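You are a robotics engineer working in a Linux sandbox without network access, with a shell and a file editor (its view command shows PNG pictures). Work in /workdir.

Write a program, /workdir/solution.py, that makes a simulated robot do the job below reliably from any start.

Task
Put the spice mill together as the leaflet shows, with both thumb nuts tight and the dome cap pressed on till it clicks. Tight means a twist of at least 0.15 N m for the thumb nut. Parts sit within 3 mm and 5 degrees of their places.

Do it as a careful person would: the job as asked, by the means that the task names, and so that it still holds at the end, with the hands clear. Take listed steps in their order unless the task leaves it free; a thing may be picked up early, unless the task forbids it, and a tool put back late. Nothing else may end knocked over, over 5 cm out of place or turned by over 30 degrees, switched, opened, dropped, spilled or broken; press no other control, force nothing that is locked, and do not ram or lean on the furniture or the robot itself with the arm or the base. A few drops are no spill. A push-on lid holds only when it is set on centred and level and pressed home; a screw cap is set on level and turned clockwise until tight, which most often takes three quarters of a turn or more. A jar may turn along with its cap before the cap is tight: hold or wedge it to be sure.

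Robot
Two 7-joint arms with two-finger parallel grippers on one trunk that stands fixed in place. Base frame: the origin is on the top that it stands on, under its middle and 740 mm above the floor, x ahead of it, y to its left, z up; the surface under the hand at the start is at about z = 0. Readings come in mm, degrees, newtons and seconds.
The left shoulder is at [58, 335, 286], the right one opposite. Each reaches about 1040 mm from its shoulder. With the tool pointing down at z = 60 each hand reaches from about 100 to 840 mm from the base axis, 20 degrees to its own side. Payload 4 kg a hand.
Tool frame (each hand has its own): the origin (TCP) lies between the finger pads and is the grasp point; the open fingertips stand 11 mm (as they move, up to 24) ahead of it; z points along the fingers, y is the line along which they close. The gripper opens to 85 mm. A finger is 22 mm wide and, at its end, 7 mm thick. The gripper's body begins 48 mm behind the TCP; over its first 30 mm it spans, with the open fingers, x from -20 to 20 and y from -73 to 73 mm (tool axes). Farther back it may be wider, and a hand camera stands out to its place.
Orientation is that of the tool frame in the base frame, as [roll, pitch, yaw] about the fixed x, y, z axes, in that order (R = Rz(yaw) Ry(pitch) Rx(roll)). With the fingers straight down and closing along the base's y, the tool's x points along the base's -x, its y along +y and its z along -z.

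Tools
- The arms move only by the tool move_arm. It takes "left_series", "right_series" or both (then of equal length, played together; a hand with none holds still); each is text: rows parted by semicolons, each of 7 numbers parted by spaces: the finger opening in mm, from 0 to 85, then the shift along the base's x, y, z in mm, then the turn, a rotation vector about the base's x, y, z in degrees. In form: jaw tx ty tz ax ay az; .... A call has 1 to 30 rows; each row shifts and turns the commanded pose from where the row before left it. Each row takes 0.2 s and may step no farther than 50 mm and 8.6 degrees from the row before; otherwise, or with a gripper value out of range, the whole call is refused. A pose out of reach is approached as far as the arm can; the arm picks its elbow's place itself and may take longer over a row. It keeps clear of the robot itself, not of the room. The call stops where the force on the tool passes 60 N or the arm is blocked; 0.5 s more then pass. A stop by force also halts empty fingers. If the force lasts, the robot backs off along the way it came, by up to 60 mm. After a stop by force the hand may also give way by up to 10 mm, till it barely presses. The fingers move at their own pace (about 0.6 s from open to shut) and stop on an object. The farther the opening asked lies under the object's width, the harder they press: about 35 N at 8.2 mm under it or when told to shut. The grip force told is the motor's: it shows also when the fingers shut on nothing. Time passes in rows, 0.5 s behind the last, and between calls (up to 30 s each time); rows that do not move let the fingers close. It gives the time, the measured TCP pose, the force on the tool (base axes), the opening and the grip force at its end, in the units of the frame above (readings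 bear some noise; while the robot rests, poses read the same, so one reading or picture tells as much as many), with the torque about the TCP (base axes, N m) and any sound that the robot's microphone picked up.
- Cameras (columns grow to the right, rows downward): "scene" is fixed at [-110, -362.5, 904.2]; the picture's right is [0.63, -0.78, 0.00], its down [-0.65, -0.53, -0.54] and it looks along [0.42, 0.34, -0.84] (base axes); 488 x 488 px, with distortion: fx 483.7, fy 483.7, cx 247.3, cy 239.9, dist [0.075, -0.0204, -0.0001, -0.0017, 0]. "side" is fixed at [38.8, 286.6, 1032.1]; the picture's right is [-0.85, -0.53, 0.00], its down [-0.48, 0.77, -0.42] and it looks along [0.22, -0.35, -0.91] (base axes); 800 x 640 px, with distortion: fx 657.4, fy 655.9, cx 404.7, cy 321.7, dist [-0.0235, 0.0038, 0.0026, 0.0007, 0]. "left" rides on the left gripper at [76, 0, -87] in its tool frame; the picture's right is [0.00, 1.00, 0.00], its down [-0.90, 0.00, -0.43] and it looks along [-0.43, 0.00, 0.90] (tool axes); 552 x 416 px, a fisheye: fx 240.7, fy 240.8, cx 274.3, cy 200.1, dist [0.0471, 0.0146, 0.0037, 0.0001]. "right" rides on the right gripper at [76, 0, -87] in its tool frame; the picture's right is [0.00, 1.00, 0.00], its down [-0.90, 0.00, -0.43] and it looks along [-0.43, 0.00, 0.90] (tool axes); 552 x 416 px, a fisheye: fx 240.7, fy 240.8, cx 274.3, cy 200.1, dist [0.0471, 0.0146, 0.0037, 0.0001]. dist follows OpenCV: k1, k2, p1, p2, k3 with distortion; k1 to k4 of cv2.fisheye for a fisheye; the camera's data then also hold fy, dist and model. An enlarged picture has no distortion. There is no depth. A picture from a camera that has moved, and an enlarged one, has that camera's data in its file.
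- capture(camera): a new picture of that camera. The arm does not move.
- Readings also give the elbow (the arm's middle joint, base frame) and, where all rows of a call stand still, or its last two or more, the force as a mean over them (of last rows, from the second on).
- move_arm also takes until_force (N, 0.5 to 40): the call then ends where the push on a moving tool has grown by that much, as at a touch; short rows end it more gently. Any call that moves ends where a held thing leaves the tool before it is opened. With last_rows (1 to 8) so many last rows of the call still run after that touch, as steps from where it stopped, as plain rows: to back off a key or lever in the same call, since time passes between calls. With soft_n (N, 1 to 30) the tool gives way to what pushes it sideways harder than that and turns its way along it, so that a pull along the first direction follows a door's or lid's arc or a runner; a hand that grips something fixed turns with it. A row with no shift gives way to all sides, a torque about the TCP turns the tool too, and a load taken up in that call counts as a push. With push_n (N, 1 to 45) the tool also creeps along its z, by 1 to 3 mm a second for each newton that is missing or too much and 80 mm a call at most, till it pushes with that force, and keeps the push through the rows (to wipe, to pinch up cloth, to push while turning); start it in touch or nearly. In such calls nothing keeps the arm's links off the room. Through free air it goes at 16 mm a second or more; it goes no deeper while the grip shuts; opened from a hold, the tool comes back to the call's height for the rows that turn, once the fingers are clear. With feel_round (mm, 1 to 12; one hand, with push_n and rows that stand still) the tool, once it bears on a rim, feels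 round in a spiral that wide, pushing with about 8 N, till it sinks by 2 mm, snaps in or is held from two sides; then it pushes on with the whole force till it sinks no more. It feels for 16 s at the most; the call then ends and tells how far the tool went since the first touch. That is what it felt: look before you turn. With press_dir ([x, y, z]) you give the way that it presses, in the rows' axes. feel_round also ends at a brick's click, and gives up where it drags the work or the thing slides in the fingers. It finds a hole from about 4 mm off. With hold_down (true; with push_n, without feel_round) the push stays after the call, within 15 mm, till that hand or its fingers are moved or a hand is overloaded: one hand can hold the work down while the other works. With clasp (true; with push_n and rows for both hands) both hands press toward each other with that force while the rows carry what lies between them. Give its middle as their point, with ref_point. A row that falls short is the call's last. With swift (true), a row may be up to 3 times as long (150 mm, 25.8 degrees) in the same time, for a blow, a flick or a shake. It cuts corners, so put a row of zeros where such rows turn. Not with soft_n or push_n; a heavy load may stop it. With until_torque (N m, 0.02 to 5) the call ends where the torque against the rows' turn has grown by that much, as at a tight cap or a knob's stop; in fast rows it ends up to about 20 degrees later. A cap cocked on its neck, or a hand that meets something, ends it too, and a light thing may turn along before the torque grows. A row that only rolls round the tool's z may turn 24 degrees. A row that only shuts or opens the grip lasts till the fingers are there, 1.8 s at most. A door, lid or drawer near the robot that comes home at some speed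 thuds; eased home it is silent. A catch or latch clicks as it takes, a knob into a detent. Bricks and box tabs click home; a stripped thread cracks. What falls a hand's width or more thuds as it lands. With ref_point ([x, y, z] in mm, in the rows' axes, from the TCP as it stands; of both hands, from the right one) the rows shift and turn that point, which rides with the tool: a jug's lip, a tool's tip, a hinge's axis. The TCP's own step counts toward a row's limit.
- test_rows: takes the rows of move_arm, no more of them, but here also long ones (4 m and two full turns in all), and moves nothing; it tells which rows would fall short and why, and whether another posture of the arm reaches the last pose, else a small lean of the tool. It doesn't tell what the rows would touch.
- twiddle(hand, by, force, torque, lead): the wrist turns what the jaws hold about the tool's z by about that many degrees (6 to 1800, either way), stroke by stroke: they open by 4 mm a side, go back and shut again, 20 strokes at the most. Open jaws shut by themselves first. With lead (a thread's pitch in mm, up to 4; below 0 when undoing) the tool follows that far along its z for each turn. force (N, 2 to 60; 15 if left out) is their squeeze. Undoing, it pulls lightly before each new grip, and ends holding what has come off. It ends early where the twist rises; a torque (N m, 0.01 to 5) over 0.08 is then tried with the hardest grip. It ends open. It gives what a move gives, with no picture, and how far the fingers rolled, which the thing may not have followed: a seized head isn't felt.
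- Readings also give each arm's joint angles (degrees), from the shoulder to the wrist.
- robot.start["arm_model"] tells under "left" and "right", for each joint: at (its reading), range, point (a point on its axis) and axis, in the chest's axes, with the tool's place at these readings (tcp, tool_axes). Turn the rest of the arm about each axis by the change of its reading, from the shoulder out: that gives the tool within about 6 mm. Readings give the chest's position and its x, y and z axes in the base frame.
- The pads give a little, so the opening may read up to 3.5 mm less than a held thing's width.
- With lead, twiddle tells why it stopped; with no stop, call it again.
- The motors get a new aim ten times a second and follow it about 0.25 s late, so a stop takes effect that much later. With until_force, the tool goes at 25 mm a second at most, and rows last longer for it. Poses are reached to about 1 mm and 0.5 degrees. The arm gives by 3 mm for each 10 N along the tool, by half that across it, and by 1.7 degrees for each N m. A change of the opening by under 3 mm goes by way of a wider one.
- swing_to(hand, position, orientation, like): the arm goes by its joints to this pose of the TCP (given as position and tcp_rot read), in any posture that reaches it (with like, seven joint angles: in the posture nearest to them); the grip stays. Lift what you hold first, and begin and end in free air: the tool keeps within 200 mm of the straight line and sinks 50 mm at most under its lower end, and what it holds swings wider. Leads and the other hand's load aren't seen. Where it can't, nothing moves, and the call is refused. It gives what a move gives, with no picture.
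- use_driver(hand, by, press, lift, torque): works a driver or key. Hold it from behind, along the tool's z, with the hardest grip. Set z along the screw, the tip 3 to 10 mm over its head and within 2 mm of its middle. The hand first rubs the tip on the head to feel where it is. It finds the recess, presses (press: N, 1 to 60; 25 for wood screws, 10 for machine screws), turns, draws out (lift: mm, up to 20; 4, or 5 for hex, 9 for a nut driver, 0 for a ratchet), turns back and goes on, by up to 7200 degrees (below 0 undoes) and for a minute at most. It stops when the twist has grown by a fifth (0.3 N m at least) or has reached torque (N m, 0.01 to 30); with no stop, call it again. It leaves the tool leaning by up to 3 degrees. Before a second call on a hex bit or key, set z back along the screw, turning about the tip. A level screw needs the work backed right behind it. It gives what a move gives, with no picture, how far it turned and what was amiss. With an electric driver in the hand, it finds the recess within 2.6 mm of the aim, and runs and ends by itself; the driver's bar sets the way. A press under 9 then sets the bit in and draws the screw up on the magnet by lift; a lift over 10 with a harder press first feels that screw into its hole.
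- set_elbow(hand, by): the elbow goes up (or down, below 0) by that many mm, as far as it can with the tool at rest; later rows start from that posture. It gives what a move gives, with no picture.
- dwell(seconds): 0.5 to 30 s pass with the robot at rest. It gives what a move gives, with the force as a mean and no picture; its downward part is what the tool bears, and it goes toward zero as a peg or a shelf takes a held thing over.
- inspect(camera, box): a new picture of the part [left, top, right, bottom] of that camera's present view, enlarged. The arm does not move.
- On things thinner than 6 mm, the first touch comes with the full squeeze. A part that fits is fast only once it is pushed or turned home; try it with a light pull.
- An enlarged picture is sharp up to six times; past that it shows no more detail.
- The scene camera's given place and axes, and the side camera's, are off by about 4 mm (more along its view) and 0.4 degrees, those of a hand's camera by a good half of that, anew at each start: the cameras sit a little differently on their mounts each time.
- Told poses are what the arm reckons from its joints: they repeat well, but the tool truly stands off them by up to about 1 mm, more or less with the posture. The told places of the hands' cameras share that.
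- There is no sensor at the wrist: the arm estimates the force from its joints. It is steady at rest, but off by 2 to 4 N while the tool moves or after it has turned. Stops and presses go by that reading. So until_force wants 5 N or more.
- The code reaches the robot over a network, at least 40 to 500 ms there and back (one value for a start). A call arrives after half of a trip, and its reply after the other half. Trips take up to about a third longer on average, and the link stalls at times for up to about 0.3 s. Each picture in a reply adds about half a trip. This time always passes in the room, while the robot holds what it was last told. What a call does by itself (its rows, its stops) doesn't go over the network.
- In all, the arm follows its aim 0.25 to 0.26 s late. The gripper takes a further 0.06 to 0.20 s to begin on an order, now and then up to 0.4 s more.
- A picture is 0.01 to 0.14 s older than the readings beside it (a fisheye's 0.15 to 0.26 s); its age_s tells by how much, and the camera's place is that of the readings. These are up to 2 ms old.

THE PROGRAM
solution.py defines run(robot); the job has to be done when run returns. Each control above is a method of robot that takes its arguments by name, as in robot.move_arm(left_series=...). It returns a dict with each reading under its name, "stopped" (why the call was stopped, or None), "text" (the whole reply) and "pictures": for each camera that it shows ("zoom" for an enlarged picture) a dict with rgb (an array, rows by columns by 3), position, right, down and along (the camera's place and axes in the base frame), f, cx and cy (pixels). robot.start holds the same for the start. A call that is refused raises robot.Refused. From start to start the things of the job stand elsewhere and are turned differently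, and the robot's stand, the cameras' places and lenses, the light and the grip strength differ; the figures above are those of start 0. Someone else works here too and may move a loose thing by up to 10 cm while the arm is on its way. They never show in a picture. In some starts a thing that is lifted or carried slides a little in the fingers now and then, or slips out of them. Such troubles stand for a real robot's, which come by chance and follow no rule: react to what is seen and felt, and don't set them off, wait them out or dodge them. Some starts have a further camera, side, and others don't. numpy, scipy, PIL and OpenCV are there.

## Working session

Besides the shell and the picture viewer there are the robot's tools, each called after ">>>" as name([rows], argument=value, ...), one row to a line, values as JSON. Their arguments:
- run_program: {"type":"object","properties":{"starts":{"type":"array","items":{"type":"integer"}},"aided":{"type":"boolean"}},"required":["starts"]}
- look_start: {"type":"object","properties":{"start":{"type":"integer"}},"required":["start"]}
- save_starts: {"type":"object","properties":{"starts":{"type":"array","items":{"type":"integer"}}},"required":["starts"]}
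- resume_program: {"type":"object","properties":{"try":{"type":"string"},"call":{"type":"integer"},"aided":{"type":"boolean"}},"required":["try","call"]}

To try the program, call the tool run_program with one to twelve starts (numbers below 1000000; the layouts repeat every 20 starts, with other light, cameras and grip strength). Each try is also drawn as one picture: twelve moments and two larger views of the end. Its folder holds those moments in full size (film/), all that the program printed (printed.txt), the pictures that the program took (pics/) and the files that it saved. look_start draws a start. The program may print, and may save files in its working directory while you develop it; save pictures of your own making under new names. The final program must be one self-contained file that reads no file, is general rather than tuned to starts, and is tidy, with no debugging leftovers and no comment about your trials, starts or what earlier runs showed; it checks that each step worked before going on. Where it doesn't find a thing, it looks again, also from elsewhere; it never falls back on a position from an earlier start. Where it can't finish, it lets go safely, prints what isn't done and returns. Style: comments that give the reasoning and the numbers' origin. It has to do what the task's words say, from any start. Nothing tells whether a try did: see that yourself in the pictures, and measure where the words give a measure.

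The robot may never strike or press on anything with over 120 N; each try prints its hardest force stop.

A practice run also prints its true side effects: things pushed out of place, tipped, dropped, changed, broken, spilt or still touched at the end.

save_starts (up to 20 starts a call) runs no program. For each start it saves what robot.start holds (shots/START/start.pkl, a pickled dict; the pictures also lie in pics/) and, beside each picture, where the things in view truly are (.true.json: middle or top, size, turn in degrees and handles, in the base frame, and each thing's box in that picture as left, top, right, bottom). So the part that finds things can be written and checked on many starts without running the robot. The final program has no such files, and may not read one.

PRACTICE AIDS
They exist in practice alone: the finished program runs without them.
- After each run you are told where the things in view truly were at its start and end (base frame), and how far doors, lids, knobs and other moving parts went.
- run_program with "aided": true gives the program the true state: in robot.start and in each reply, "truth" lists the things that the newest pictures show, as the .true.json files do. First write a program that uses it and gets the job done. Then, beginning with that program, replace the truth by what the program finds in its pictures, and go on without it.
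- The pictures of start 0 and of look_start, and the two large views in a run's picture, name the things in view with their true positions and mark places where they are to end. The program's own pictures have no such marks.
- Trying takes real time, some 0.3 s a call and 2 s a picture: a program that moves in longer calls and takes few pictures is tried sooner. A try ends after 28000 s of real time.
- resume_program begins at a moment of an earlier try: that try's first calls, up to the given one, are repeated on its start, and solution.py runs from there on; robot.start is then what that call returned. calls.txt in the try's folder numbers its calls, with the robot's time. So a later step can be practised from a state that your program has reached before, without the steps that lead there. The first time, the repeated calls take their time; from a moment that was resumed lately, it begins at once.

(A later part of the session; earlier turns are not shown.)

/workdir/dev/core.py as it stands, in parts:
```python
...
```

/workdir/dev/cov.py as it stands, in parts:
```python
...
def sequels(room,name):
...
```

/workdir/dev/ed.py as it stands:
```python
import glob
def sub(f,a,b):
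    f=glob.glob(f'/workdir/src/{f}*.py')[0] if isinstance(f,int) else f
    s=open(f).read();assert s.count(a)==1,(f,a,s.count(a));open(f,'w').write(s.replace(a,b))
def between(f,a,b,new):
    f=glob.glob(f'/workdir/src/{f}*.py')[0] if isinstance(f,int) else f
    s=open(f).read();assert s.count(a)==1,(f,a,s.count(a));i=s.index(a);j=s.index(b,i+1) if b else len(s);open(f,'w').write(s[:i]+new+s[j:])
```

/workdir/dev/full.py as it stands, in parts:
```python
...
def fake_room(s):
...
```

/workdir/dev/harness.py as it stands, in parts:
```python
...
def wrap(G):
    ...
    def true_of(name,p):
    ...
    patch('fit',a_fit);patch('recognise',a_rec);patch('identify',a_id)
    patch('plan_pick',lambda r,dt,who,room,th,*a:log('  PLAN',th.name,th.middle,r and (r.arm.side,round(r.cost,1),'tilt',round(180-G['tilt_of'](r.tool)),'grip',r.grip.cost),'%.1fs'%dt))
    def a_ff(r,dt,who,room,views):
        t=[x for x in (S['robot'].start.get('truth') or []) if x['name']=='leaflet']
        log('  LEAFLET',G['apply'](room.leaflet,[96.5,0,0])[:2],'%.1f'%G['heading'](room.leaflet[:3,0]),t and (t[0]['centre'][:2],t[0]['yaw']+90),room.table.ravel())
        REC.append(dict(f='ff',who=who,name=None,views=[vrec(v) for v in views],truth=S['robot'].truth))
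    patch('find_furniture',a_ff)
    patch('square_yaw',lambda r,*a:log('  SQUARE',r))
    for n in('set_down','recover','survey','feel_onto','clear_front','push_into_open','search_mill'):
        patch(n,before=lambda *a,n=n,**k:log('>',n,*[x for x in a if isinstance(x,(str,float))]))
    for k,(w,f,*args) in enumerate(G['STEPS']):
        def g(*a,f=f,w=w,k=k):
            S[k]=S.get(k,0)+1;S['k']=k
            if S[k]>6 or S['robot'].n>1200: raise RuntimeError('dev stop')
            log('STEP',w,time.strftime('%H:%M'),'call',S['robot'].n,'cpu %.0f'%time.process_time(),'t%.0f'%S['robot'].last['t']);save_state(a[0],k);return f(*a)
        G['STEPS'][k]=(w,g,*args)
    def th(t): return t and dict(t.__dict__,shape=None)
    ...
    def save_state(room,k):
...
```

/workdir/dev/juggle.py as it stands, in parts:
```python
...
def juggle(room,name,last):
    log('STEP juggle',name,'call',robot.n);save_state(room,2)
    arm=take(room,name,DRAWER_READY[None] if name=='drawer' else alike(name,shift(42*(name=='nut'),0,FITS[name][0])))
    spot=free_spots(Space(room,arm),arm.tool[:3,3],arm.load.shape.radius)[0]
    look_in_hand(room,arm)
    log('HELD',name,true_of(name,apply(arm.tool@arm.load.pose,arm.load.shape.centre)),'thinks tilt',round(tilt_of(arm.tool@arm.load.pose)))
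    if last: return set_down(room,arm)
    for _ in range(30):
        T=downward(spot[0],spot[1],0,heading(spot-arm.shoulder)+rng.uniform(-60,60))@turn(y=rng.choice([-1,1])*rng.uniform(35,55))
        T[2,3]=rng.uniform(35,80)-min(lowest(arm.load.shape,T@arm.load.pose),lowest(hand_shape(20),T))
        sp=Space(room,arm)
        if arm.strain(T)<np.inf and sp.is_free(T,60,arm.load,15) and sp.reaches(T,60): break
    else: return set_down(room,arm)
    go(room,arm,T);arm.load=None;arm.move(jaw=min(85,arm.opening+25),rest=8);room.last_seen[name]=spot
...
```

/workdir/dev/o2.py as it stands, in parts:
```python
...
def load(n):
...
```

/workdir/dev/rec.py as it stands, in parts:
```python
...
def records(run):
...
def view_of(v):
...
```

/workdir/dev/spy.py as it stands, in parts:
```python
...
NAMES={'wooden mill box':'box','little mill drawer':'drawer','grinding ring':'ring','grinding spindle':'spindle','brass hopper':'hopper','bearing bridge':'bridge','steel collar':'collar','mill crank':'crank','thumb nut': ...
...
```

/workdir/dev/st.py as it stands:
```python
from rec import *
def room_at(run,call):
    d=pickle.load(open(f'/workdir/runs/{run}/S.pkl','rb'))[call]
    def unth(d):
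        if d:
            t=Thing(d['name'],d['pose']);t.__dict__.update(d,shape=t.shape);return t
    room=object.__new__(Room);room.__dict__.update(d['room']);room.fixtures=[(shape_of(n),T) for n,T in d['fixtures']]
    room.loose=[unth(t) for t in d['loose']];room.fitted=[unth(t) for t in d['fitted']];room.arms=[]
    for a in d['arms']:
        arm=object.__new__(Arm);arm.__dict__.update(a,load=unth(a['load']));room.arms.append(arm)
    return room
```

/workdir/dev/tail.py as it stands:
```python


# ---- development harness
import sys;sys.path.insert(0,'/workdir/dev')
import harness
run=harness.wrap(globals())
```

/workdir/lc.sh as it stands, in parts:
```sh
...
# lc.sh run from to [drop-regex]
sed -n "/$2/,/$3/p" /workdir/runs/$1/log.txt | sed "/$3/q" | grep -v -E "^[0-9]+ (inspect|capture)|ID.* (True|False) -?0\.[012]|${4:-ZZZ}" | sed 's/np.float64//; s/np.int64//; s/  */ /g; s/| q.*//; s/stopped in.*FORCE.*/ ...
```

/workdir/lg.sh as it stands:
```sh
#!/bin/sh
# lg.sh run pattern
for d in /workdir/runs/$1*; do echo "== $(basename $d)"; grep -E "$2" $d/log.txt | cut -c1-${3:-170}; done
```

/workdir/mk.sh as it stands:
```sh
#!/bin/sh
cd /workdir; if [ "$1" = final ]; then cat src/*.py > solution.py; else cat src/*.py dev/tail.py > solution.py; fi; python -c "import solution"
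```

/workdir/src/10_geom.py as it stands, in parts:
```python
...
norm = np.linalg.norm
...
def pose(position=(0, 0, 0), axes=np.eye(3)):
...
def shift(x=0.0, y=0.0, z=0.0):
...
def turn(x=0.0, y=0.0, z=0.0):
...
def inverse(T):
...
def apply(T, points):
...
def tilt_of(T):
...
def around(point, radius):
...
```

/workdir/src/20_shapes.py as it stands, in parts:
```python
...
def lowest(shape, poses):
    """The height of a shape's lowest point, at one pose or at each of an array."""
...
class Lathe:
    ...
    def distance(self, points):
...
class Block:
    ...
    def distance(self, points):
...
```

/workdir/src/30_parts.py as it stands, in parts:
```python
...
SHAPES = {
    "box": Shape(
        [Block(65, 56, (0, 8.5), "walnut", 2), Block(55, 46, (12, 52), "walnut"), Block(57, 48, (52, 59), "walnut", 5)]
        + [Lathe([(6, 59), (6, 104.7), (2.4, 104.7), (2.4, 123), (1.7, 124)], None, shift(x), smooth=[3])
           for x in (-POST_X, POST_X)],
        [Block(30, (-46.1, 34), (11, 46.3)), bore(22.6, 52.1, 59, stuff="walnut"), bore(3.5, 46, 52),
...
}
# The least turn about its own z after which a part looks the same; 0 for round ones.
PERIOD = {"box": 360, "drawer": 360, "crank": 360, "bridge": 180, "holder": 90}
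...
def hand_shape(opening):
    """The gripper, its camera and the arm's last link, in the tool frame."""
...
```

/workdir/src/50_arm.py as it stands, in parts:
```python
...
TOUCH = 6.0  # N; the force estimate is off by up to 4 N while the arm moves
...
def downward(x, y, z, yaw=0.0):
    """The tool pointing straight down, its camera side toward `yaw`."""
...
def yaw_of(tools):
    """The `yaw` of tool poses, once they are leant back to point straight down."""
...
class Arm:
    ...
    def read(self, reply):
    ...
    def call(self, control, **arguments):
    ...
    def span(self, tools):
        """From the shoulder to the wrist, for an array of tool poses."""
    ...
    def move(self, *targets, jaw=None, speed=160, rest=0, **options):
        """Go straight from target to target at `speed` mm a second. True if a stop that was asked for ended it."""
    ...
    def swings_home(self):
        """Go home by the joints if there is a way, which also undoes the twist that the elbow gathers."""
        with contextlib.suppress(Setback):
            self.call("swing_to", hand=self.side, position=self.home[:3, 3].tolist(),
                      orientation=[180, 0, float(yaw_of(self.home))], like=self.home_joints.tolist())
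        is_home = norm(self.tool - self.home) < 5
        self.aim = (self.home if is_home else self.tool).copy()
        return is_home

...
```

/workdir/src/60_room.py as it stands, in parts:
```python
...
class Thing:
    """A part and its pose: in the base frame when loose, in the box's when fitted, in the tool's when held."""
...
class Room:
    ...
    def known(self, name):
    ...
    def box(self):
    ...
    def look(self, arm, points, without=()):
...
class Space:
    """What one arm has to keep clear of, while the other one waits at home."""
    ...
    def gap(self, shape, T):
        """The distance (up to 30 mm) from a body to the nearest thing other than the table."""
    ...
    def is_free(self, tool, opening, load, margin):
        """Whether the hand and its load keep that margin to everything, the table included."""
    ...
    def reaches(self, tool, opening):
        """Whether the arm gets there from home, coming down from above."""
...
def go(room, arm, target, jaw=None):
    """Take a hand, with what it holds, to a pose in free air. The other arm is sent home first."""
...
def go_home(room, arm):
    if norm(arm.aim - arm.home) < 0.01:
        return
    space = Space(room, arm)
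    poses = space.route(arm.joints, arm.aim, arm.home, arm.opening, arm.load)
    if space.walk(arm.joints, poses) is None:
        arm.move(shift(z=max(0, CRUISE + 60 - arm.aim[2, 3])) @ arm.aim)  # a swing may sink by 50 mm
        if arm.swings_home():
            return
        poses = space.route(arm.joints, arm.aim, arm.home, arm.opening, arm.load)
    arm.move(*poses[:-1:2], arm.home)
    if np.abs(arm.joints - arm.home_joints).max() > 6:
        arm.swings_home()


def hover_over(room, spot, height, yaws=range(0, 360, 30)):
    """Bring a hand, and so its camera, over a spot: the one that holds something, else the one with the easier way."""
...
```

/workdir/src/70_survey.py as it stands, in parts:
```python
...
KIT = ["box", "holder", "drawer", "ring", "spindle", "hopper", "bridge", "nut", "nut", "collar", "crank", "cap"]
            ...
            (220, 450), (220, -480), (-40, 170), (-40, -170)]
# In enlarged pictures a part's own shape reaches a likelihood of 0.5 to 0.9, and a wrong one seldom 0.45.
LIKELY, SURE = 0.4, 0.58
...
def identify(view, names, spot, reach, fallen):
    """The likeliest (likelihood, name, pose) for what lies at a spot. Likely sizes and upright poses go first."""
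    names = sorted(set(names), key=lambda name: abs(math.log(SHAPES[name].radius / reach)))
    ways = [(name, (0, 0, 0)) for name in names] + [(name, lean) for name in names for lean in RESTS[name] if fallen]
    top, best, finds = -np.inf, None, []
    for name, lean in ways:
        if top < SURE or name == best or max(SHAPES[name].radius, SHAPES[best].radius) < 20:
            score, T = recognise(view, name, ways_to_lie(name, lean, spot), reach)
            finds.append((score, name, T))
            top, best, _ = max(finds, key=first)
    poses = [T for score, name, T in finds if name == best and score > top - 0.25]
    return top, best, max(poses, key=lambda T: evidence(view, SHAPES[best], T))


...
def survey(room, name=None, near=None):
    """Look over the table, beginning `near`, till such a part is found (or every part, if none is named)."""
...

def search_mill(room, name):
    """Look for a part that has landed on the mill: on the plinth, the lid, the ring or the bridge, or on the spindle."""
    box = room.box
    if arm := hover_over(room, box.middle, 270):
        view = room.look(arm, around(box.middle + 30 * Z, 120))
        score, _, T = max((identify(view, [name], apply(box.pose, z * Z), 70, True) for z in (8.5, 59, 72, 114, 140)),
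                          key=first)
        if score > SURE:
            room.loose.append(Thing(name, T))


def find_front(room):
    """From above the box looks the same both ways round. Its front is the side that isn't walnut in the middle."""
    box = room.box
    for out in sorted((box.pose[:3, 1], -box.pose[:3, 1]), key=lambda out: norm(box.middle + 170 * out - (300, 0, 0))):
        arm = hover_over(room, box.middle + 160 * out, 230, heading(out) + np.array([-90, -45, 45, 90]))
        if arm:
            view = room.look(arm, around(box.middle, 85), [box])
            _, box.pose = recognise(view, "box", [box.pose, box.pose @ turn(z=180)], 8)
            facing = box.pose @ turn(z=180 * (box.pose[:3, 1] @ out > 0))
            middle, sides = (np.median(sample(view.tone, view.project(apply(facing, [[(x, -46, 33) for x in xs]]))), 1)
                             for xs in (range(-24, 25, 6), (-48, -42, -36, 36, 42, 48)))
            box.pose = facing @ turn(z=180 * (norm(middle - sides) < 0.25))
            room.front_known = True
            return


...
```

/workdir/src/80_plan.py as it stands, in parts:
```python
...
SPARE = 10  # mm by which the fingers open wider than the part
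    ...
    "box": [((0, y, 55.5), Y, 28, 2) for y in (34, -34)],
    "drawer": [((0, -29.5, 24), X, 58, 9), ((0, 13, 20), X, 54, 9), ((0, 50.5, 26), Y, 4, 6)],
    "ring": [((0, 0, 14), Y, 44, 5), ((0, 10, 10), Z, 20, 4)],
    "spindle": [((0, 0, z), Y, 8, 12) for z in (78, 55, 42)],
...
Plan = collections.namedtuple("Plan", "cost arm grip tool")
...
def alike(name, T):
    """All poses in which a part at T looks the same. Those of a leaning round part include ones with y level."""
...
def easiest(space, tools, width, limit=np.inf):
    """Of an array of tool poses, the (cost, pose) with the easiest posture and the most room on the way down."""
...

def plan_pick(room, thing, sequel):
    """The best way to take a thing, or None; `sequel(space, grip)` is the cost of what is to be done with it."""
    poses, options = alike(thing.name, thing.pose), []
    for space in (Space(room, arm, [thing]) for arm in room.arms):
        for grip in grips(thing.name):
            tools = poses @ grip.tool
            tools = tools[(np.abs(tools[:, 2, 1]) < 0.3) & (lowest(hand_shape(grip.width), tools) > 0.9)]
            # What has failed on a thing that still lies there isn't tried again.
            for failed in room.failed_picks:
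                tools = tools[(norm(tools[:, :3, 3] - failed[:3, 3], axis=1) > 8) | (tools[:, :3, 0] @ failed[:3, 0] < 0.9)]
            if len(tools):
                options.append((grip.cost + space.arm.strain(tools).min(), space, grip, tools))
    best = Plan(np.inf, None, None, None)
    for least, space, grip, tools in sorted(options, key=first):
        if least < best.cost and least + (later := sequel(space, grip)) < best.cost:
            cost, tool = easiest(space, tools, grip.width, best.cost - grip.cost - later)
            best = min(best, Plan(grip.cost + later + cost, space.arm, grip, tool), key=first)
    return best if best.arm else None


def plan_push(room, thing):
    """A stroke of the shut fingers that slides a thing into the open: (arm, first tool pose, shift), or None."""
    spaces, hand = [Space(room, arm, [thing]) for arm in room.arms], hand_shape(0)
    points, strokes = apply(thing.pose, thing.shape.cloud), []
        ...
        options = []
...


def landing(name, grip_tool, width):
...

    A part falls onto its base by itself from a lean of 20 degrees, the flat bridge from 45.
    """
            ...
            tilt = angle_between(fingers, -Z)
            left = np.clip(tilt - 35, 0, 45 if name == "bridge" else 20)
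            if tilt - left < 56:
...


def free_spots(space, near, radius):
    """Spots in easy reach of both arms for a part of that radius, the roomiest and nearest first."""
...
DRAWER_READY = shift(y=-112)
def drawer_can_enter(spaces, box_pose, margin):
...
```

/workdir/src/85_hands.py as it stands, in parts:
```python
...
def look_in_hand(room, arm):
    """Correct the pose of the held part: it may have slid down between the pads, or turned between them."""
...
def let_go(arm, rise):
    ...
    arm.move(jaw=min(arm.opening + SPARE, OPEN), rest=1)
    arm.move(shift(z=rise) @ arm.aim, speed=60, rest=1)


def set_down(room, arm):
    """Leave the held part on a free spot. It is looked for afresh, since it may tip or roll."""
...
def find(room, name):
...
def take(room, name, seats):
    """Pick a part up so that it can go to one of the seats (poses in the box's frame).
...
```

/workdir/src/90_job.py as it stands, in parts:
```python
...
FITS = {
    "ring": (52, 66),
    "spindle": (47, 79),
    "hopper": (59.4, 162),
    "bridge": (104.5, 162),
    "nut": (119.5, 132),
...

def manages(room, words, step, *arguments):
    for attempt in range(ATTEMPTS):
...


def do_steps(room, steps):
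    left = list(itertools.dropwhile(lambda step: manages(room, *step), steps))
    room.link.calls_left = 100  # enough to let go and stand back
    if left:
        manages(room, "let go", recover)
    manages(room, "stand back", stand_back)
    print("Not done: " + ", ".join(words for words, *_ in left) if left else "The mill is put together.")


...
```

```bash
cd /workdir/dev; cat > /tmp/e.py <<'E'
from ed import *
sub(85,'''    arm.move(shift(z=rise) @ arm.aim, speed=60, rest=1)
''','''    back = arm.aim @ shift(z=-24)  # leaning fingers that rose straight up would scoop the part up again
    arm.move(back, shift(z=rise - 24) @ back, speed=60, rest=1)
''')
sub(80,'''    "drawer": [((0, -29.5, 24), X, 58, 9), ((0, 13, 20), X, 54, 9), ((0, 50.5, 26), Y, 4, 6)],
''','''    "drawer": [((0, -29.5, 24), X, 58, 9), ((0, 13, 20), X, 54, 9), ((0, 50.5, 26), Y, 4, 6),
               ((23, 10, 16), Z, 32, 6), ((-23, 10, 16), Z, 32, 6)],
''')
sub(80,'''the flat bridge from 45.''','''the flat bridge and drawer from 45.''')
sub(80,'''45 if name == "bridge" else 20''','''45 if name in ("bridge", "drawer") else 20''')
sub(80,'''    best = Plan(np.inf, None, None, None)
''','''    best = Plan(np.inf, None, None, None)
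    passed = np.vstack([apply(thing.pose, thing.shape.cloud) - up * Z for up in (6, 14, 26)])  # by a hand on its way down
''')
sub(80,'''            cost, tool = easiest(space, tools, grip.width, best.cost - grip.cost - later)
''','''            hand = hand_shape(grip.width + SPARE)
            tools = tools[[hand.distance(apply(inverse(tool), passed)).min() > 0 for tool in tools]]
            cost, tool = easiest(space, tools, grip.width, best.cost - grip.cost - later)
''')
sub(60,'''    if np.abs(arm.joints - arm.home_joints).max() > 6:
        arm.swings_home()
''','''    if np.abs(arm.joints - arm.home_joints).max() > 6 and not arm.swings_home():
        arm.move(shift(60, -140 * np.sign(arm.shoulder[1])) @ arm.home)  # away from the wall it has more room to swing
        if not arm.swings_home():
            arm.move(arm.home)
''')
sub(90,'''def manages(''','''def lower_loads(room):
    """Where not even a free spot can be reached, a held part is lowered onto whatever lies under it."""
    for arm in room.arms:
        if arm.load:
            height = lowest(arm.load.shape, arm.aim @ arm.load.pose)
            arm.move(shift(z=-height) @ arm.aim, speed=20, rest=1, until_force=1.5 * TOUCH)
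            let_go(arm, 80)


def manages(''')
sub(90,'''    room.link.calls_left = 100  # enough to let go and stand back
    if left:
        manages(room, "let go", recover)
''','''    room.link.calls_left = 150  # enough to let go and stand back
    if left and not manages(room, "let go", recover):
        with contextlib.suppress(Setback):
            lower_loads(room)
''')
E
python /tmp/e.py 2>&1 || PYTHONPATH=. python /tmp/e.py; cd ..; ./mk.sh; sed -n '/INJECT ring/,$p' runs/039_start27/log.txt | grep -E "ID.*ring|^>|PRINT|inspect" | sed 's/np.float64//; s/  */ /g' | cut -c1-120 | grep -B1 -E "ID.*ring" | grep -v "^--" | head -30; cat dev/full.py
```

```text
Traceback (most recent call last):
  File "/tmp/e.py", line 1, in <module>
    from ed import *
ModuleNotFoundError: No module named 'ed'
107 inspect {'camera': 'left', 'box': [225, 109, 317, 201]}
 ID [305. 281.25] 31.25 True 0.64 ring 90 0.6s err[-0.2 -0.5 -0.3] yaw112 tilt90
124 inspect {'camera': 'left', 'box': [227, 93, 319, 185]}
 ID [377.5 273.75] 35.0 True 0.75 ring 0 0.5s err[-0.2 -0.2 0.1] yaw120 tilt0
141 inspect {'camera': 'left', 'box': [184, 65, 359, 241]}
 ID [296.71 28.38] 70 True 0.1 ring 85 0.6s err[ -0.6 -139.3 13. ] yaw116 tilt26
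 ID [296.71 28.38] 70 True 0.16 ring 0 0.8s err[ -49.3 -160.1 51.6] yaw116 tilt26
 ID [296.71 28.38] 70 True 0.2 ring 94 0.8s err[ -3.2 -163.6 75.9] yaw116 tilt26
 ID [296.71 28.38] 70 True 0.27 ring 93 0.7s err[ -6.1 -94.9 118.4] yaw116 tilt26
 ID [296.71 28.38] 70 True 0.2 ring 87 0.8s err[-90.7 -96. 144.5] yaw116 tilt26
144 inspect {'camera': 'left', 'box': [191, 93, 283, 185]}
 ID [345. 190.] 32.5 True 0.41 ring 0 0.6s err[-5.1 5.7 -7.9] yaw116 tilt26
147 inspect {'camera': 'left', 'box': [235, 106, 327, 198]}
 ID [341.25 188.75] 33.75 True 0.4 ring 0 0.6s err[-7.6 3.9 -7.9] yaw116 tilt26
150 inspect {'camera': 'left', 'box': [173, 182, 265, 274]}
 ID [345. 197.5] 35.0 True 0.32 ring 93 0.6s err[ 0.6 -8.9 4.1] yaw116 tilt26
156 inspect {'camera': 'left', 'box': [289, 85, 381, 177]}
 ID [341.25 180. ] 35.0 True 0.39 ring 0 0.6s err[-2.6 -0.9 -7.9] yaw116 tilt26
159 inspect {'camera': 'left', 'box': [89, 47, 181, 139]}
 ID [358.75 192.5 ] 36.25 True 0.42 ring 0 0.6s err[ 3.4 5.2 -7.9] yaw116 tilt26
164 inspect {'camera': 'left', 'box': [218, 182, 310, 274]}
 ID [ 73.75 395. ] 18.75 True 0.27 ring 91 0.6s err[-294.1 206. 4. ] yaw116 tilt26
184 inspect {'camera': 'right', 'box': [193, 65, 367, 238]}
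 ID [296.97 28.62] 70 True 0.51 ring 91 0.6s err[ -88.1 -113.9 13. ] yaw116 tilt26
 ID [296.97 28.62] 70 True 0.19 ring 0 0.7s err[ -76.3 -181.9 51.6] yaw116 tilt26
 ID [296.97 28.62] 70 True 0.2 ring 0 0.7s err[ -72.4 -180. 64.6] yaw116 tilt26
 ID [296.97 28.62] 70 True 0.22 ring 0 0.7s err[ -13.1 -112.5 106.6] yaw116 tilt26
 ID [296.97 28.62] 70 True 0.18 ring 91 0.7s err[ -4.6 -114.8 144.2] yaw116 tilt26
188 inspect {'camera': 'right', 'box': [206, 0, 298, 92]}
 ID [347.5 191.25] 33.75 True 0.36 ring 0 2.3s err[-0.9 2.9 -7.9] yaw116 tilt26
import glob,sys,time,types
sys.path.insert(0,'/workdir/dev')
from show import *
from spy import NAMES
from lay import truth
for f in sorted(glob.glob('/workdir/src/*.py')): exec(compile(open(f).read(),f,'exec'))
exec(open('/workdir/dev/core.py').read().split("'exec'))\n")[1])
def true_thing(t):
    n=NAMES[t['name']];sh=SHAPES[n]
    return Thing(n,pose(t['centre'])@turn(z=t['yaw'])@pose(-sh.centre))
def fake_room(s):
    room=Room(types.SimpleNamespace(start=pickle.load(open(f'/workdir/shots/{s}/start.pkl','rb'))))
    for t in truth(s):
        if t['name']=='leaflet':
            F=shift(*t['centre'][:2])@turn(z=t['yaw']+90)@shift(-96.5);room.leaflet=F;room.fixtures+=[(sh,F@T) for sh,T in LEAFLET];room.table[1]=(F[0,3]+205,600)
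        else:
            th=true_thing(t);th.pose[2,3]=0
            if t['tilt']>5: th.pose=pose(t['centre'])@turn(z=-60)@turn(y=88)@pose(-th.shape.centre)
            room.loose.append(th)
    room.front_known=True
    for arm in room.arms: arm.set_home(330, min(120 * np.sign(arm.shoulder[1]), room.table[1, 1] - 115 - arm.shoulder[1]), 410)
    return room
```

```bash
cd /workdir/dev; cat > /tmp/e.py <<'E'
from ed import *
sub(30,'''# The least turn about''','''PROPPED = (18, 0, 0)  # a ring or hopper with one side up on the plinth or the holder leans by 9 to 26 degrees
# The least turn about''')
sub(70,'''    top, best, finds = -np.inf, None, []
    for name, lean in ways:
        if top < SURE or name == best or max(SHAPES[name].radius, SHAPES[best].radius) < 20:
''','''    ways += [(name, PROPPED) for name in names if fallen and name in ("ring", "hopper")]
    top, best, finds = -np.inf, None, []
    for name, lean in ways:
        if top < SURE or (lean != PROPPED and (name == best or max(SHAPES[name].radius, SHAPES[best].radius) < 20)):
''')
between(70,'def search_mill','def find_front','''def search_on(room, base, name, aside=0):
    """Look for a part that has landed on the mill or on the holder, which a survey passes over."""
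    if arm := hover_over(room, apply(base.pose, aside * Y), 270):
        view, space = room.look(arm, around(base.middle + 30 * Z, 120)), Space(room, arm)
        finds = [identify(view, [name], apply(base.pose, z * Z), 70, True) for z in LEDGES[base.name]]
        # One picture hardly tells the heights apart, but a part can't lie inside another.
        score, _, T = max(finds, key=lambda find: find[0] + 0.05 * min(space.gap(SHAPES[name], find[2]), 0))
        if score > SURE:
            room.loose.append(Thing(name, T))


''')
sub(70,'''# In enlarged pictures a part's own''','''# The heights at which a falling part may stay: on the mill's plinth, lid, ring, bridge or spindle, or on the holder.
LEDGES = {"box": (8.5, 59, 72, 114, 140), "holder": (16,)}
# In enlarged pictures a part's own''')
sub(85,'''        search_mill(room, name)
    if not room.known(name):
        survey(room, name, room.last_seen.get(name))
''','''        search_on(room, room.box, name)
    if not room.known(name):
        survey(room, name, room.last_seen.get(name))
    for base, aside in (("holder", 0), ("box", -70), ("box", 70)):
        if not room.known(name) and room.known(base):
            search_on(room, room.known(base), name, aside)
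''')
sub('/workdir/dev/harness.py',"'search_mill'","'search_on'")
E
PYTHONPATH=. python /tmp/e.py; cd ..; ./mk.sh; cd dev; cat > /tmp/t.py <<'E'
from rec import *
R=records('039_start27')
for r in R:
    if r['f']=='id' and r['who']=='scan' and r['views'][0]['n'] in(107,124,144,147,150,156,159,188):
        v=view_of(r['views'][0]);s,n,T=identify(v,r['names'],r['spot'],r['reach'],True)
        t=[x for x in r['truth'] if NAMES.get(x['name'])==n]
        print(r['views'][0]['n'],round(r['r'][1],2),'->',round(s,2),n,round(tilt_of(T)),t and (np.round(apply(T,SHAPES[n].centre)-t[0]['centre'],1),t[0]['tilt']))
from st import room_at
R=records('039_start19');room=room_at('039_start19',202);sp=None
room.box_moved=False;sp=Space(room,room.arms[0])
for r in R:
    if r['f']=='id' and r['views'][0]['n']==209: print(r['spot'][2],round(r['r'][1],2),sp.gap(SHAPES['spindle'],r['r'][0]))
E
PYTHONPATH=. python /tmp/t.py; timeout 500 python cov.py | cut -c1-200
```

```text
0 [('bridge', [269.0, 397.0], ('left', 12, 20))]
1 [('crank', [197.0, -276.0], ('left', 4, 0))]
2 [('hopper', [290.0, 339.0], ('right', 2, 10)), ('nut', [97.0, -235.0], ('left', 9, 20)), ('cap', [179.0, -284.0], ('left', 5, 10))]
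3 [('ring', [91.0, -40.0], ('left', 4, 10)), ('hopper', [153.0, 269.0], ('right', 6, 10)), ('nut', [196.0, -297.0], ('left', 1, 10))]
4 [('spindle', [286.0, 104.0], ('right', 61, 2))]
5 [('hopper', [279.0, 334.0], ('right', 2, 10))]
6 [('ring', [162.0, 314.0], ('right', 6, 20))]
7 [('ring', [117.0, 224.0], ('right', 2, 10))]
8 []
9 []
10 [('bridge', [171.0, 301.0], ('right', 13, 20)), ('crank', [111.0, -219.0], ('left', 7, 10))]
11 [('ring', [142.0, 291.0], ('right', 6, 20)), ('hopper', [292.0, 381.0], ('left', 2, 10))]
12 [('ring', [247.0, 367.0], ('right', 2, 10)), ('nut', [183.0, -314.0], ('left', 3, 10)), ('crank', [469.0, 79.0], ('left', 2, 0))]
13 [('nut', [62.0, -238.0], ('left', 11, 20))]
14 []
15 [('nut', [299.0, -332.0], ('left', 2, 10))]
16 [('hopper', [232.0, 466.0], ('left', 2, 10))]
17 [('bridge', [24.0, 219.0], ('right', 6, 10)), ('nut', [284.0, -380.0], ('right', 2, 10)), ('collar', [178.0, -254.0], ('left', 1, 10))]
18 []
19 [('bridge', [461.0, 3.0], ('right', 14, 0))]Traceback (most recent call last):
  File "/tmp/t.py", line 1, in <module>
    from rec import *
  File "/workdir/dev/rec.py", line 1, in <module>
    from full import *
  File "/workdir/dev/full.py", line 3, in <module>
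    from show import *
  File "/workdir/dev/show.py", line 1, in <module>
    import pickle,numpy as np,cv2
ModuleNotFoundError: No module named 'cv2'
```

```bash
cd /workdir/dev; cp /tmp/t.py t9.py; python t9.py; cat > t8.py <<'E'
from cov import *
src=open('/workdir/src/80_plan.py').read()
i=src.index('def plan_pick');j=src.index('def plan_push')
old=src[i:j].replace('def plan_pick','def plan_old').replace('.min() > 0 for','.min() > -1e9 for');exec(old)
for s in range(20):
    room=fake_room(s)
    for th in sorted(room.loose,key=lambda t:KIT.index(t.name))[2:]:
        for q in sequels(room,th.name):
            p,o=plan_pick(room,th,q),plan_old(room,th,q)
            if (p and round(p.cost,2))!=(o and round(o.cost,2)): print(s,th.name,p and p.cost,o and o.cost)
            if p: break
        room.loose.remove(th)
print('done')
E
timeout 500 python t8.py
```

```text
107 0.64 -> 0.64 ring 90 (array([-0.2, -0.5, -0.3]), 90)
124 0.75 -> 0.75 ring 0 (array([-0.2, -0.2,  0.1]), 0)
144 0.41 -> 0.7 ring 24 (array([ 0.2,  0.1, -2. ]), 26)
147 0.4 -> 0.74 ring 25 (array([-0.5, -0.1, -1.5]), 26)
150 0.32 -> 0.67 ring 25 (array([ 0.1,  1.2, -1.9]), 26)
156 0.39 -> 0.68 ring 24 (array([-0.3, -0.9, -1.6]), 26)
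159 0.42 -> 0.64 ring 24 (array([ 1.1,  0.4, -1.7]), 26)
188 0.36 -> 0.66 ring 24 (array([ 1.1,  0.7, -1.7]), 26)
8.60759124276694 0.27 -7.499997633502291
59.10759124276693 0.76 -11.54158854301014
72.10759124276693 0.7 0.8881494665278349
114.10759124276692 0.44 30
140.10759124276692 0.4 30
done
```

```bash
cd /workdir/dev; cat > juggle2.py <<'E'
rng=np.random.default_rng(int(room.box.pose[0,3]*1000)%100000)
def juggle(room,name,last):
    log('STEP juggle',name,'call',robot.n);save_state(room,2)
    arm=take(room,name,DRAWER_READY[None] if name=='drawer' else alike(name,shift(42*(name=='nut'),0,FITS[name][0])))
    spots=free_spots(Space(room,arm),arm.tool[:3,3],arm.load.shape.radius)[:6]
    look_in_hand(room,arm)
    log('HELD',name,true_of(name,apply(arm.tool@arm.load.pose,arm.load.shape.centre)),'thinks tilt',round(tilt_of(arm.tool@arm.load.pose)))
    if last: return set_down(room,arm)
    sp=Space(room,arm)
    for _ in range(200):
        spot=spots[rng.integers(len(spots))];sg=rng.choice([-1,1])
        T=downward(spot[0],spot[1],0,rng.uniform(-180,180))@turn(x=sg*rng.uniform(74,82))
        T[2,3]=20-min(lowest(arm.load.shape,T@arm.load.pose),lowest(hand_shape(min(85,arm.opening+25)),T))
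        if 300<norm(arm.span(T))<690 and sp.is_free(T,60,arm.load,15) and sp.reaches(T,60): break
    else: return set_down(room,arm)
    go(room,arm,T);arm.load=None;arm.move(jaw=min(85,arm.opening+20),rest=2);arm.move(T@shift(z=-45),speed=120,rest=3);arm.move(shift(z=130)@arm.aim);room.last_seen[name]=spot;go_home(room,arm)
arm=room.arms[0];go_home(room,room.arms[1]);go_home(room,arm)
for like in [(113,-6,131,84,4,92,-2),(46,23,99,83,157,-100,-150)][int(rng.integers(2)):][:1]:
    try:
        P=shift(60,-140)@arm.home;arm.move(P)
        arm.call('swing_to',hand='left',position=P[:3,3].tolist(),orientation=[180,0,float(yaw_of(P))],like=list(like));arm.aim=arm.tool.copy()
        log('FLIP',arm.joints);go_home(room,arm);log('FLIP after',arm.joints,arm.home_joints)
    except Setback as e: log('FLIP',e)
if drawer_can_enter([Space(room,a,[room.box,room.known('drawer')]) for a in room.arms],room.box.pose,1): names=['drawer']*3+['bridge']*4
else: names=['bridge']*7
for k,name in enumerate(names):
    if robot.n<330: manages(room,'juggle '+name,juggle,name,name not in names[k+1:]) or manages(room,'let go',recover)
E
sed -i 's/^rng=/room.link.calls_left=400\nrng=/' juggle2.py; echo /workdir/dev/juggle2.py > mode.txt; : > inject.txt; cd ..; ./mk.sh
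```

```text
(no output)
```

>>> run_program(starts=[0,8,9,14,18], aided=true)

```text
start 0: the program ran to its end; ended at 632 s after 291 calls; force stops 0; side effects: none; picture: runs/040_start0/film.png
truly, at the start (base frame, mm): wooden mill box middle [262.0, 78.0, 62.0], turned 2.0 degrees; little mill drawer middle [218.0, -286.0, 18.0], turned 75.0 degrees; grinding ring middle [407.0, 9.0, 10.0], turned -85.0 degrees; grinding spindle middle [347.0, 276.0, 54.0], turned 31.0 degrees; brass hopper middle [237.0, 269.0, 22.0], turned 103.0 degrees; bearing bridge middle [269.0, 397.0, 5.0], turned 127.0 degrees; steel collar middle [309.0, -108.0, 11.0], turned 176.0 degrees; mill crank middle [3.0, -130.0, 19.0], turned -142.0 degrees; thumb nut middle [196.0, -145.0, 7.0], turned -150.0 degrees; thumb nut middle [348.0, -186.0, 7.0], turned -176.0 degrees; dome cap middle [345.0, -242.0, 9.0], turned -140.0 degrees; leaflet middle [579.0, 40.0, 133.0], turned -90.0 degrees; spindle holder middle [340.0, 200.0, 8.0], turned -90.0 degrees
truly, at the end (base frame, mm): wooden mill box middle [262.0, 78.0, 62.0], turned 2.0 degrees; little mill drawer middle [218.0, -286.0, 18.0], turned 75.0 degrees; grinding ring middle [407.0, 9.0, 10.0], turned -85.0 degrees; grinding spindle middle [347.0, 276.0, 54.0], turned 31.0 degrees; brass hopper middle [237.0, 269.0, 22.0], turned 103.0 degrees; bearing bridge middle [440.0, -270.0, 5.0], turned 15.0 degrees; steel collar middle [309.0, -108.0, 11.0], turned 176.0 degrees; mill crank middle [3.0, -130.0, 19.0], turned -142.0 degrees; thumb nut middle [196.0, -145.0, 7.0], turned -150.0 degrees; thumb nut middle [347.0, -185.0, 7.0], turned -176.0 degrees; dome cap middle [339.0, -241.0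, 9.0], turned -140.0 degrees; leaflet middle [579.0, 40.0, 133.0], turned -90.0 degrees
The mill is put together.
Trying to juggle bridge: the left arm has no way there.
Trying to juggle bridge: the right arm didn't get there: out of reach.
Trying to juggle bridge: the left arm has no way there.
Trying to juggle bridge: the bridge couldn't be gripped where it lay.
Trying to juggle bridge: the right arm didn't get there: out of reach.
Trying to juggle bridge: the bridge couldn't be gripped where it lay.

start 8: the program ran to its end; ended at 904 s after 314 calls; force stops 0; side effects: none; picture: runs/040_start8/film.png
truly, at the start (base frame, mm): wooden mill box middle [301.0, -29.0, 62.0], turned 95.0 degrees; little mill drawer middle [120.0, -23.0, 18.0], turned -48.0 degrees; grinding ring middle [75.0, 115.0, 10.0], turned -86.0 degrees; grinding spindle middle [422.0, 142.0, 54.0], turned -77.0 degrees; brass hopper middle [227.0, 307.0, 22.0], turned -31.0 degrees; bearing bridge middle [413.0, 312.0, 5.0], turned 27.0 degrees; steel collar middle [392.0, -140.0, 11.0], turned 72.0 degrees; mill crank middle [229.0, 105.0, 19.0], turned -32.0 degrees; thumb nut middle [445.0, -163.0, 7.0], turned -102.0 degrees; thumb nut middle [243.0, -146.0, 7.0], turned -127.0 degrees; dome cap middle [309.0, -424.0, 9.0], turned 80.0 degrees; leaflet middle [579.0, 40.0, 133.0], turned -90.0 degrees; spindle holder middle [340.0, 200.0, 8.0], turned -90.0 degrees
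truly, at the end (base frame, mm): wooden mill box middle [301.0, -29.0, 62.0], turned 95.0 degrees; little mill drawer middle [308.0, -291.0, 18.0], turned -156.0 degrees; grinding ring middle [75.0, 115.0, 10.0], turned -86.0 degrees; grinding spindle middle [408.0, 227.0, 8.0], turned 158.0 degrees; brass hopper middle [227.0, 307.0, 22.0], turned -31.0 degrees; bearing bridge middle [440.0, -269.0, 5.0], turned 15.0 degrees; steel collar middle [392.0, -127.0, 11.0], turned 71.0 degrees; mill crank middle [229.0, 105.0, 19.0], turned -32.0 degrees; thumb nut middle [445.0, -163.0, 7.0], turned -102.0 degrees; thumb nut middle [243.0, -146.0, 7.0], turned -127.0 degrees; dome cap middle [309.0, -424.0, 9.0], turned 80.0 degrees; leaflet middle [579.0, 40.0, 133.0], turned -90.0 degrees
The mill is put together.
Trying to juggle drawer: the left arm has no way there.
Trying to juggle drawer: the left arm has no way there.
Trying to juggle drawer: the left arm has no way there.
Trying to juggle drawer: the left arm has no way there.
Trying to juggle drawer: the left arm has no way there.
Trying to juggle drawer: the left arm has no way there.
Trying to juggle drawer: the left arm has no way there.
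Trying to juggle drawer: the left arm has no way there.
Trying to juggle drawer: the left arm has no way there.
Trying to juggle drawer: the left arm has no way there.
Trying to let go: the left arm has no way there.
Trying to let go: the left arm has no way there.
Trying to let go: the left arm has no way there.
Trying to let go: the left arm has no way there.
Trying to let go: the left arm has no way there.
Trying to let go: the left arm has no way there.
Trying to let go: the left arm has no way there.
Trying to let go: the left arm has no way there.
Trying to let go: the left arm has no way there.
Trying to let go: the left arm has no way there.
Trying to juggle drawer: the drawer is nowhere to be seen.
Trying to juggle bridge: the left arm has no way there.
Trying to juggle bridge: the left hand met something on its way.
Trying to juggle bridge: the left hand met something on its way.
Trying to juggle bridge: the left hand met something on its way.
Trying to juggle bridge: the left hand met something on its way.
Trying to juggle bridge: the left hand met something on its way.
Trying to juggle bridge: the left hand met something on its way.
Trying to juggle bridge: the left hand met something on its way.
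Trying to juggle bridge: the left hand met something on its way.
Trying to juggle bridge: the left hand met something on its way.
Trying to let go: the left hand met something on its way.
Trying to let go: the left hand met something on its way.
Trying to let go: the left hand met something on its way.
Trying to let go: the left hand met something on its way.
Trying to let go: the left hand met something on its way.
Trying to let go: the left hand met something on its way.
Trying to let go: the left hand met something on its way.
Trying to let go: the left hand met something on its way.
Trying to let go: the left hand met something on its way.
Trying to let go: the left hand met something on its way.
Trying to juggle bridge: the bridge isn't where it was.

start 9: the program ran to its end; ended at 2078 s after 369 calls; force stops 0; side effects: none; picture: runs/040_start9/film.png
truly, at the start (base frame, mm): wooden mill box middle [403.0, -64.0, 62.0], turned 65.0 degrees; little mill drawer middle [168.0, -140.0, 18.0], turned -9.0 degrees; grinding ring middle [254.0, 143.0, 10.0], turned -74.0 degrees; grinding spindle middle [339.0, 83.0, 54.0], turned 2.0 degrees; brass hopper middle [289.0, 295.0, 22.0], turned 17.0 degrees; bearing bridge middle [517.0, 252.0, 5.0], turned -115.0 degrees; steel collar middle [257.0, -147.0, 11.0], turned -74.0 degrees; mill crank middle [224.0, 2.0, 19.0], turned -86.0 degrees; thumb nut middle [301.0, -255.0, 7.0], turned 16.0 degrees; thumb nut middle [546.0, -361.0, 7.0], turned 144.0 degrees; dome cap middle [193.0, -266.0, 9.0], turned 12.0 degrees; spindle holder middle [390.0, 150.0, 8.0], turned -90.0 degrees; leaflet middle [608.0, -33.0, 133.0], turned -93.0 degrees
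truly, at the end (base frame, mm): wooden mill box middle [403.0, -64.0, 62.0], turned 65.0 degrees; little mill drawer middle [168.0, -140.0, 18.0], turned -9.0 degrees; grinding ring middle [254.0, 143.0, 10.0], turned -74.0 degrees; grinding spindle middle [339.0, 83.0, 54.0], turned 2.0 degrees; brass hopper middle [289.0, 295.0, 22.0], turned 17.0 degrees; bearing bridge middle [411.0, -148.0, 9.0], turned 152.0 degrees; steel collar middle [257.0, -147.0, 11.0], turned -74.0 degrees; mill crank middle [224.0, 2.0, 19.0], turned -86.0 degrees; thumb nut middle [301.0, -255.0, 7.0], turned 16.0 degrees; thumb nut middle [546.0, -361.0, 7.0], turned 144.0 degrees; dome cap middle [193.0, -266.0, 9.0], turned 12.0 degrees; leaflet middle [608.0, -33.0, 133.0], turned -93.0 degrees; spindle holder middle [390.0, 150.0, 8.0], turned -90.0 degrees
dge: the bridge couldn't be gripped where it lay.
Trying to juggle bridge: the bridge couldn't be gripped where it lay.
Trying to juggle bridge: the bridge couldn't be gripped where it lay.
Trying to juggle bridge: the bridge couldn't be gripped where it lay.
Trying to juggle bridge: the bridge couldn't be gripped where it lay.
Trying to juggle bridge: the bridge couldn't be gripped where it lay.
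Trying to juggle bridge: the bridge couldn't be gripped where it lay.
Trying to juggle bridge: the bridge couldn't be gripped where it lay.
Trying to juggle bridge: the bridge couldn't be gripped where it lay.
Trying to juggle bridge: the bridge couldn't be gripped where it lay.
Trying to juggle bridge: the bridge couldn't be gripped where it lay.
Trying to juggle bridge: the bridge couldn't be gripped where it lay.
Trying to juggle bridge: the bridge couldn't be gripped where it lay.
Trying to juggle bridge: the bridge couldn't be gripped where it lay.
Trying to juggle bridge: the bridge couldn't be gripped where it lay.
Trying to juggle bridge: the bridge couldn't be gripped where it lay.
Trying to juggle bridge: the bridge couldn't be gripped where it lay.
Trying to juggle bridge: the bridge couldn't be gripped where it lay.
Trying to juggle bridge: the bridge couldn't be gripped where it lay.
Trying to juggle bridge: the bridge couldn't be gripped where it lay.
Trying to juggle bridge: the bridge couldn't be gripped where it lay.
Trying to juggle bridge: the bridge couldn't be gripped where it lay.
Trying to juggle bridge: the bridge couldn't be gripped where it lay.
Trying to juggle bridge: the bridge couldn't be gripped where it lay.
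Trying to juggle bridge: the bridge couldn't be gripped where it lay.
Trying to juggle bridge: the bridge couldn't be gripped where it lay.
Trying to juggle bridge: the bridge couldn't be gripped where it lay.
Trying to juggle bridge: the bridge couldn't be gripped where it lay.
Trying to juggle bridge: the bridge couldn't be gripped where it lay.
Trying to juggle bridge: the bridge couldn't be gripped where it lay.
Trying to juggle bridge: the bridge couldn't be gripped where it lay.
Trying to juggle bridge: the bridge couldn't be gripped where it lay.
Trying to juggle bridge: the bridge couldn't be gripped where it lay.
Trying to juggle bridge: the bridge couldn't be gripped where it lay.
Trying to juggle bridge: the bridge couldn't be gripped where it lay.
Trying to juggle bridge: the bridge couldn't be gripped where it lay.

start 14: the program ran to its end; ended at 535 s after 213 calls; force stops 0; side effects: none; picture: runs/040_start14/film.png
truly, at the start (base frame, mm): wooden mill box middle [347.0, -22.0, 62.0], turned -106.0 degrees; little mill drawer middle [194.0, -304.0, 18.0], turned 164.0 degrees; grinding ring middle [431.0, 333.0, 10.0], turned -158.0 degrees; grinding spindle middle [222.0, 226.0, 54.0], turned -176.0 degrees; brass hopper middle [229.0, 315.0, 22.0], turned -168.0 degrees; bearing bridge middle [440.0, 203.0, 5.0], turned 109.0 degrees; steel collar middle [99.0, -87.0, 11.0], turned -16.0 degrees; mill crank middle [361.0, -326.0, 19.0], turned 124.0 degrees; thumb nut middle [225.0, -91.0, 7.0], turned 1.0 degrees; thumb nut middle [336.0, -164.0, 7.0], turned -30.0 degrees; dome cap middle [50.0, -95.0, 9.0], turned 130.0 degrees; leaflet middle [567.0, -83.0, 133.0], turned -91.0 degrees; spindle holder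 middle [340.0, 150.0, 8.0], turned -90.0 degrees
truly, at the end (base frame, mm): wooden mill box middle [347.0, -22.0, 62.0], turned -106.0 degrees; little mill drawer middle [194.0, -304.0, 18.0], turned 164.0 degrees; grinding ring middle [431.0, 333.0, 10.0], turned -158.0 degrees; grinding spindle middle [222.0, 226.0, 54.0], turned -176.0 degrees; brass hopper middle [229.0, 315.0, 22.0], turned -168.0 degrees; bearing bridge middle [199.0, 89.0, 5.0], turned -105.0 degrees; steel collar middle [99.0, -87.0, 11.0], turned -16.0 degrees; mill crank middle [361.0, -326.0, 19.0], turned 124.0 degrees; thumb nut middle [225.0, -91.0, 7.0], turned 1.0 degrees; thumb nut middle [336.0, -164.0, 7.0], turned -30.0 degrees; dome cap middle [50.0, -95.0, 9.0], turned 130.0 degrees; spindle holder middle [340.0, 150.0, 8.0], turned -90.0 degrees; leaflet middle [567.0, -83.0, 133.0], turned -91.0 degrees
The mill is put together.

start 18: the program ran to its end; ended at 552 s after 236 calls; force stops 0; side effects: none; picture: runs/040_start18/film.png
truly, at the start (base frame, mm): wooden mill box middle [377.0, 104.0, 62.0], turned -90.0 degrees; little mill drawer middle [145.0, -178.0, 18.0], turned -108.0 degrees; grinding ring middle [288.0, 302.0, 10.0], turned 0.0 degrees; grinding spindle middle [384.0, 208.0, 54.0], turned -108.0 degrees; brass hopper middle [252.0, 221.0, 22.0], turned -117.0 degrees; bearing bridge middle [523.0, 443.0, 5.0], turned -28.0 degrees; steel collar middle [477.0, 110.0, 11.0], turned -148.0 degrees; mill crank middle [170.0, -2.0, 19.0], turned -165.0 degrees; thumb nut middle [127.0, -64.0, 7.0], turned -172.0 degrees; thumb nut middle [338.0, -213.0, 7.0], turned -101.0 degrees; dome cap middle [457.0, 1.0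, 9.0], turned 125.0 degrees; leaflet middle [616.0, 109.0, 133.0], turned -88.0 degrees; spindle holder middle [390.0, 300.0, 8.0], turned -90.0 degrees
truly, at the end (base frame, mm): 
The mill is put together.
Trying to juggle bridge: the bridge was in the fingers' way.
```

```bash
cd /workdir; ./lg.sh 040 "FLIP|HELD|REFUSED" 130 | uniq -c | head -70
```

```text
      1 == 040_start0
      1 FLIP [  57.    33.   100.5   77.6  146.  -106.1 -164.8]
      1 50 swing_to REFUSED it found no way there; nothing moved
      1 FLIP after [  45.8   24.3  101.    83.8  155.9 -100.2 -148.5] [-20.09   5.07   0.11  82.27  -0.01  92.66   0.24]
      1 74 swing_to REFUSED it found no way there; nothing moved
      1 HELD bridge err[ 0.6 -0.9 -1.1] yaw45 tilt0 thinks tilt 0
      1 HELD bridge err[ 0.  -0.4 -0. ] yaw-151 tilt0 thinks tilt 0
      1 HELD bridge err[ 0.5 -0.7  0.1] yaw-142 tilt180 thinks tilt 0
      1 HELD bridge err[ 0.1 -0.8 -1. ] yaw49 tilt180 thinks tilt 0
      1 HELD bridge err[ 0.2  0.2 -0.6] yaw30 tilt180 thinks tilt 0
      1 HELD bridge err[ 0.  -0.4 -0.6] yaw30 tilt0 thinks tilt 0
      1 HELD bridge err[ 0.4  0.1 -1. ] yaw-11 tilt0 thinks tilt 0
      1 == 040_start14
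      1 FLIP [  57.1   33.3  101.2   77.7  145.7 -106.3 -164.4]
      1 FLIP after [-23.1   5.2  -3.3  82.2   0.4  92.7  -0.5] [-20.1    5.04   0.12  82.31  -0.    92.64   0.24]
      1 HELD bridge err[ 0.4 -0.4  0.5] yaw109 tilt0 thinks tilt 0
      1 HELD bridge err[ 1.  -0.3 -2.3] yaw126 tilt180 thinks tilt 1
      1 HELD bridge err[ 0.6 -0.5 -1.3] yaw-161 tilt0 thinks tilt 0
      1 HELD bridge err[ 0.5 -1.  -1.4] yaw-100 tilt180 thinks tilt 0
      1 HELD bridge err[ 0.8 -0.6 -0.7] yaw-91 tilt180 thinks tilt 0
      1 HELD bridge err[ 0.7 -0.7 -0.5] yaw-74 tilt0 thinks tilt 0
      1 HELD bridge err[ 1.  -0.8 -1.1] yaw-84 tilt180 thinks tilt 0
      1 == 040_start18
      1 FLIP [133.3 -16.8 114.6  77.6  15.4  94.8 -36.4]
      1 FLIP after [-13.5   5.    7.6  82.4  -0.7  92.8   1.2] [-20.06   5.06   0.1   82.28  -0.    92.66   0.19]
      1 HELD bridge err[-0.9 -0.3 -0.9] yaw-28 tilt0 thinks tilt 1
      1 HELD bridge err[-0.7  0.8 -0.3] yaw-79 tilt0 thinks tilt 0
      1 HELD bridge err[ 0.2  0.4 -0.2] yaw105 tilt180 thinks tilt 0
      1 HELD bridge err[ 0.2  0.3 -0.8] yaw134 tilt0 thinks tilt 0
      1 HELD bridge err[-0.1  0.4 -1.5] yaw-84 tilt0 thinks tilt 1
      1 HELD bridge err[-0.2  0.6 -0.8] yaw-31 tilt0 thinks tilt 1
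      1 HELD bridge err[-0.6  0.3 -0.9] yaw-41 tilt180 thinks tilt 0
      1 == 040_start8
      1 FLIP [  57.1   33.   100.8   77.7  146.  -106.  -164.6]
      1 51 swing_to REFUSED it found no way there; nothing moved
      1 FLIP after [  46.3   24.2  101.4   84.   155.8 -100.1 -148.5] [-20.08   5.06   0.1   82.32  -0.01  92.62   0.23]
      1 66 swing_to REFUSED it found no way there; nothing moved
      1 HELD drawer err[-0.1  0.3  1.5] yaw-45 tilt0 thinks tilt 2
      1 107 swing_to REFUSED it found no way there; nothing moved
      1 HELD drawer err[ 0.  -0.1 -1. ] yaw147 tilt0 thinks tilt 0
      1 HELD bridge err[-0.  -0.1 -0.4] yaw27 tilt0 thinks tilt 1
      1 138 swing_to REFUSED it found no way there; nothing moved
      1 203 swing_to REFUSED it found no way there; nothing moved
      1 HELD bridge err[-0.5  0.  -1.1] yaw-29 tilt7 thinks tilt 7
      1 HELD bridge err[-0.1  0.7 -0.1] yaw-118 tilt180 thinks tilt 0
      1 HELD bridge err[ 0.1 -0.4  0.3] yaw3 tilt180 thinks tilt 0
      1 == 040_start9
      1 45 swing_to REFUSED it found no way there; nothing moved
      1 FLIP swing_to was refused: it found no way there; nothing moved
      1 HELD bridge err[0.3 0.9 0.8] yaw-115 tilt0 thinks tilt 0
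      1 HELD bridge err[-0.9  0.7 -0.5] yaw-109 tilt180 thinks tilt 0
      1 HELD bridge err[-2.1  0.6 -1.4] yaw15 tilt0 thinks tilt 1
```

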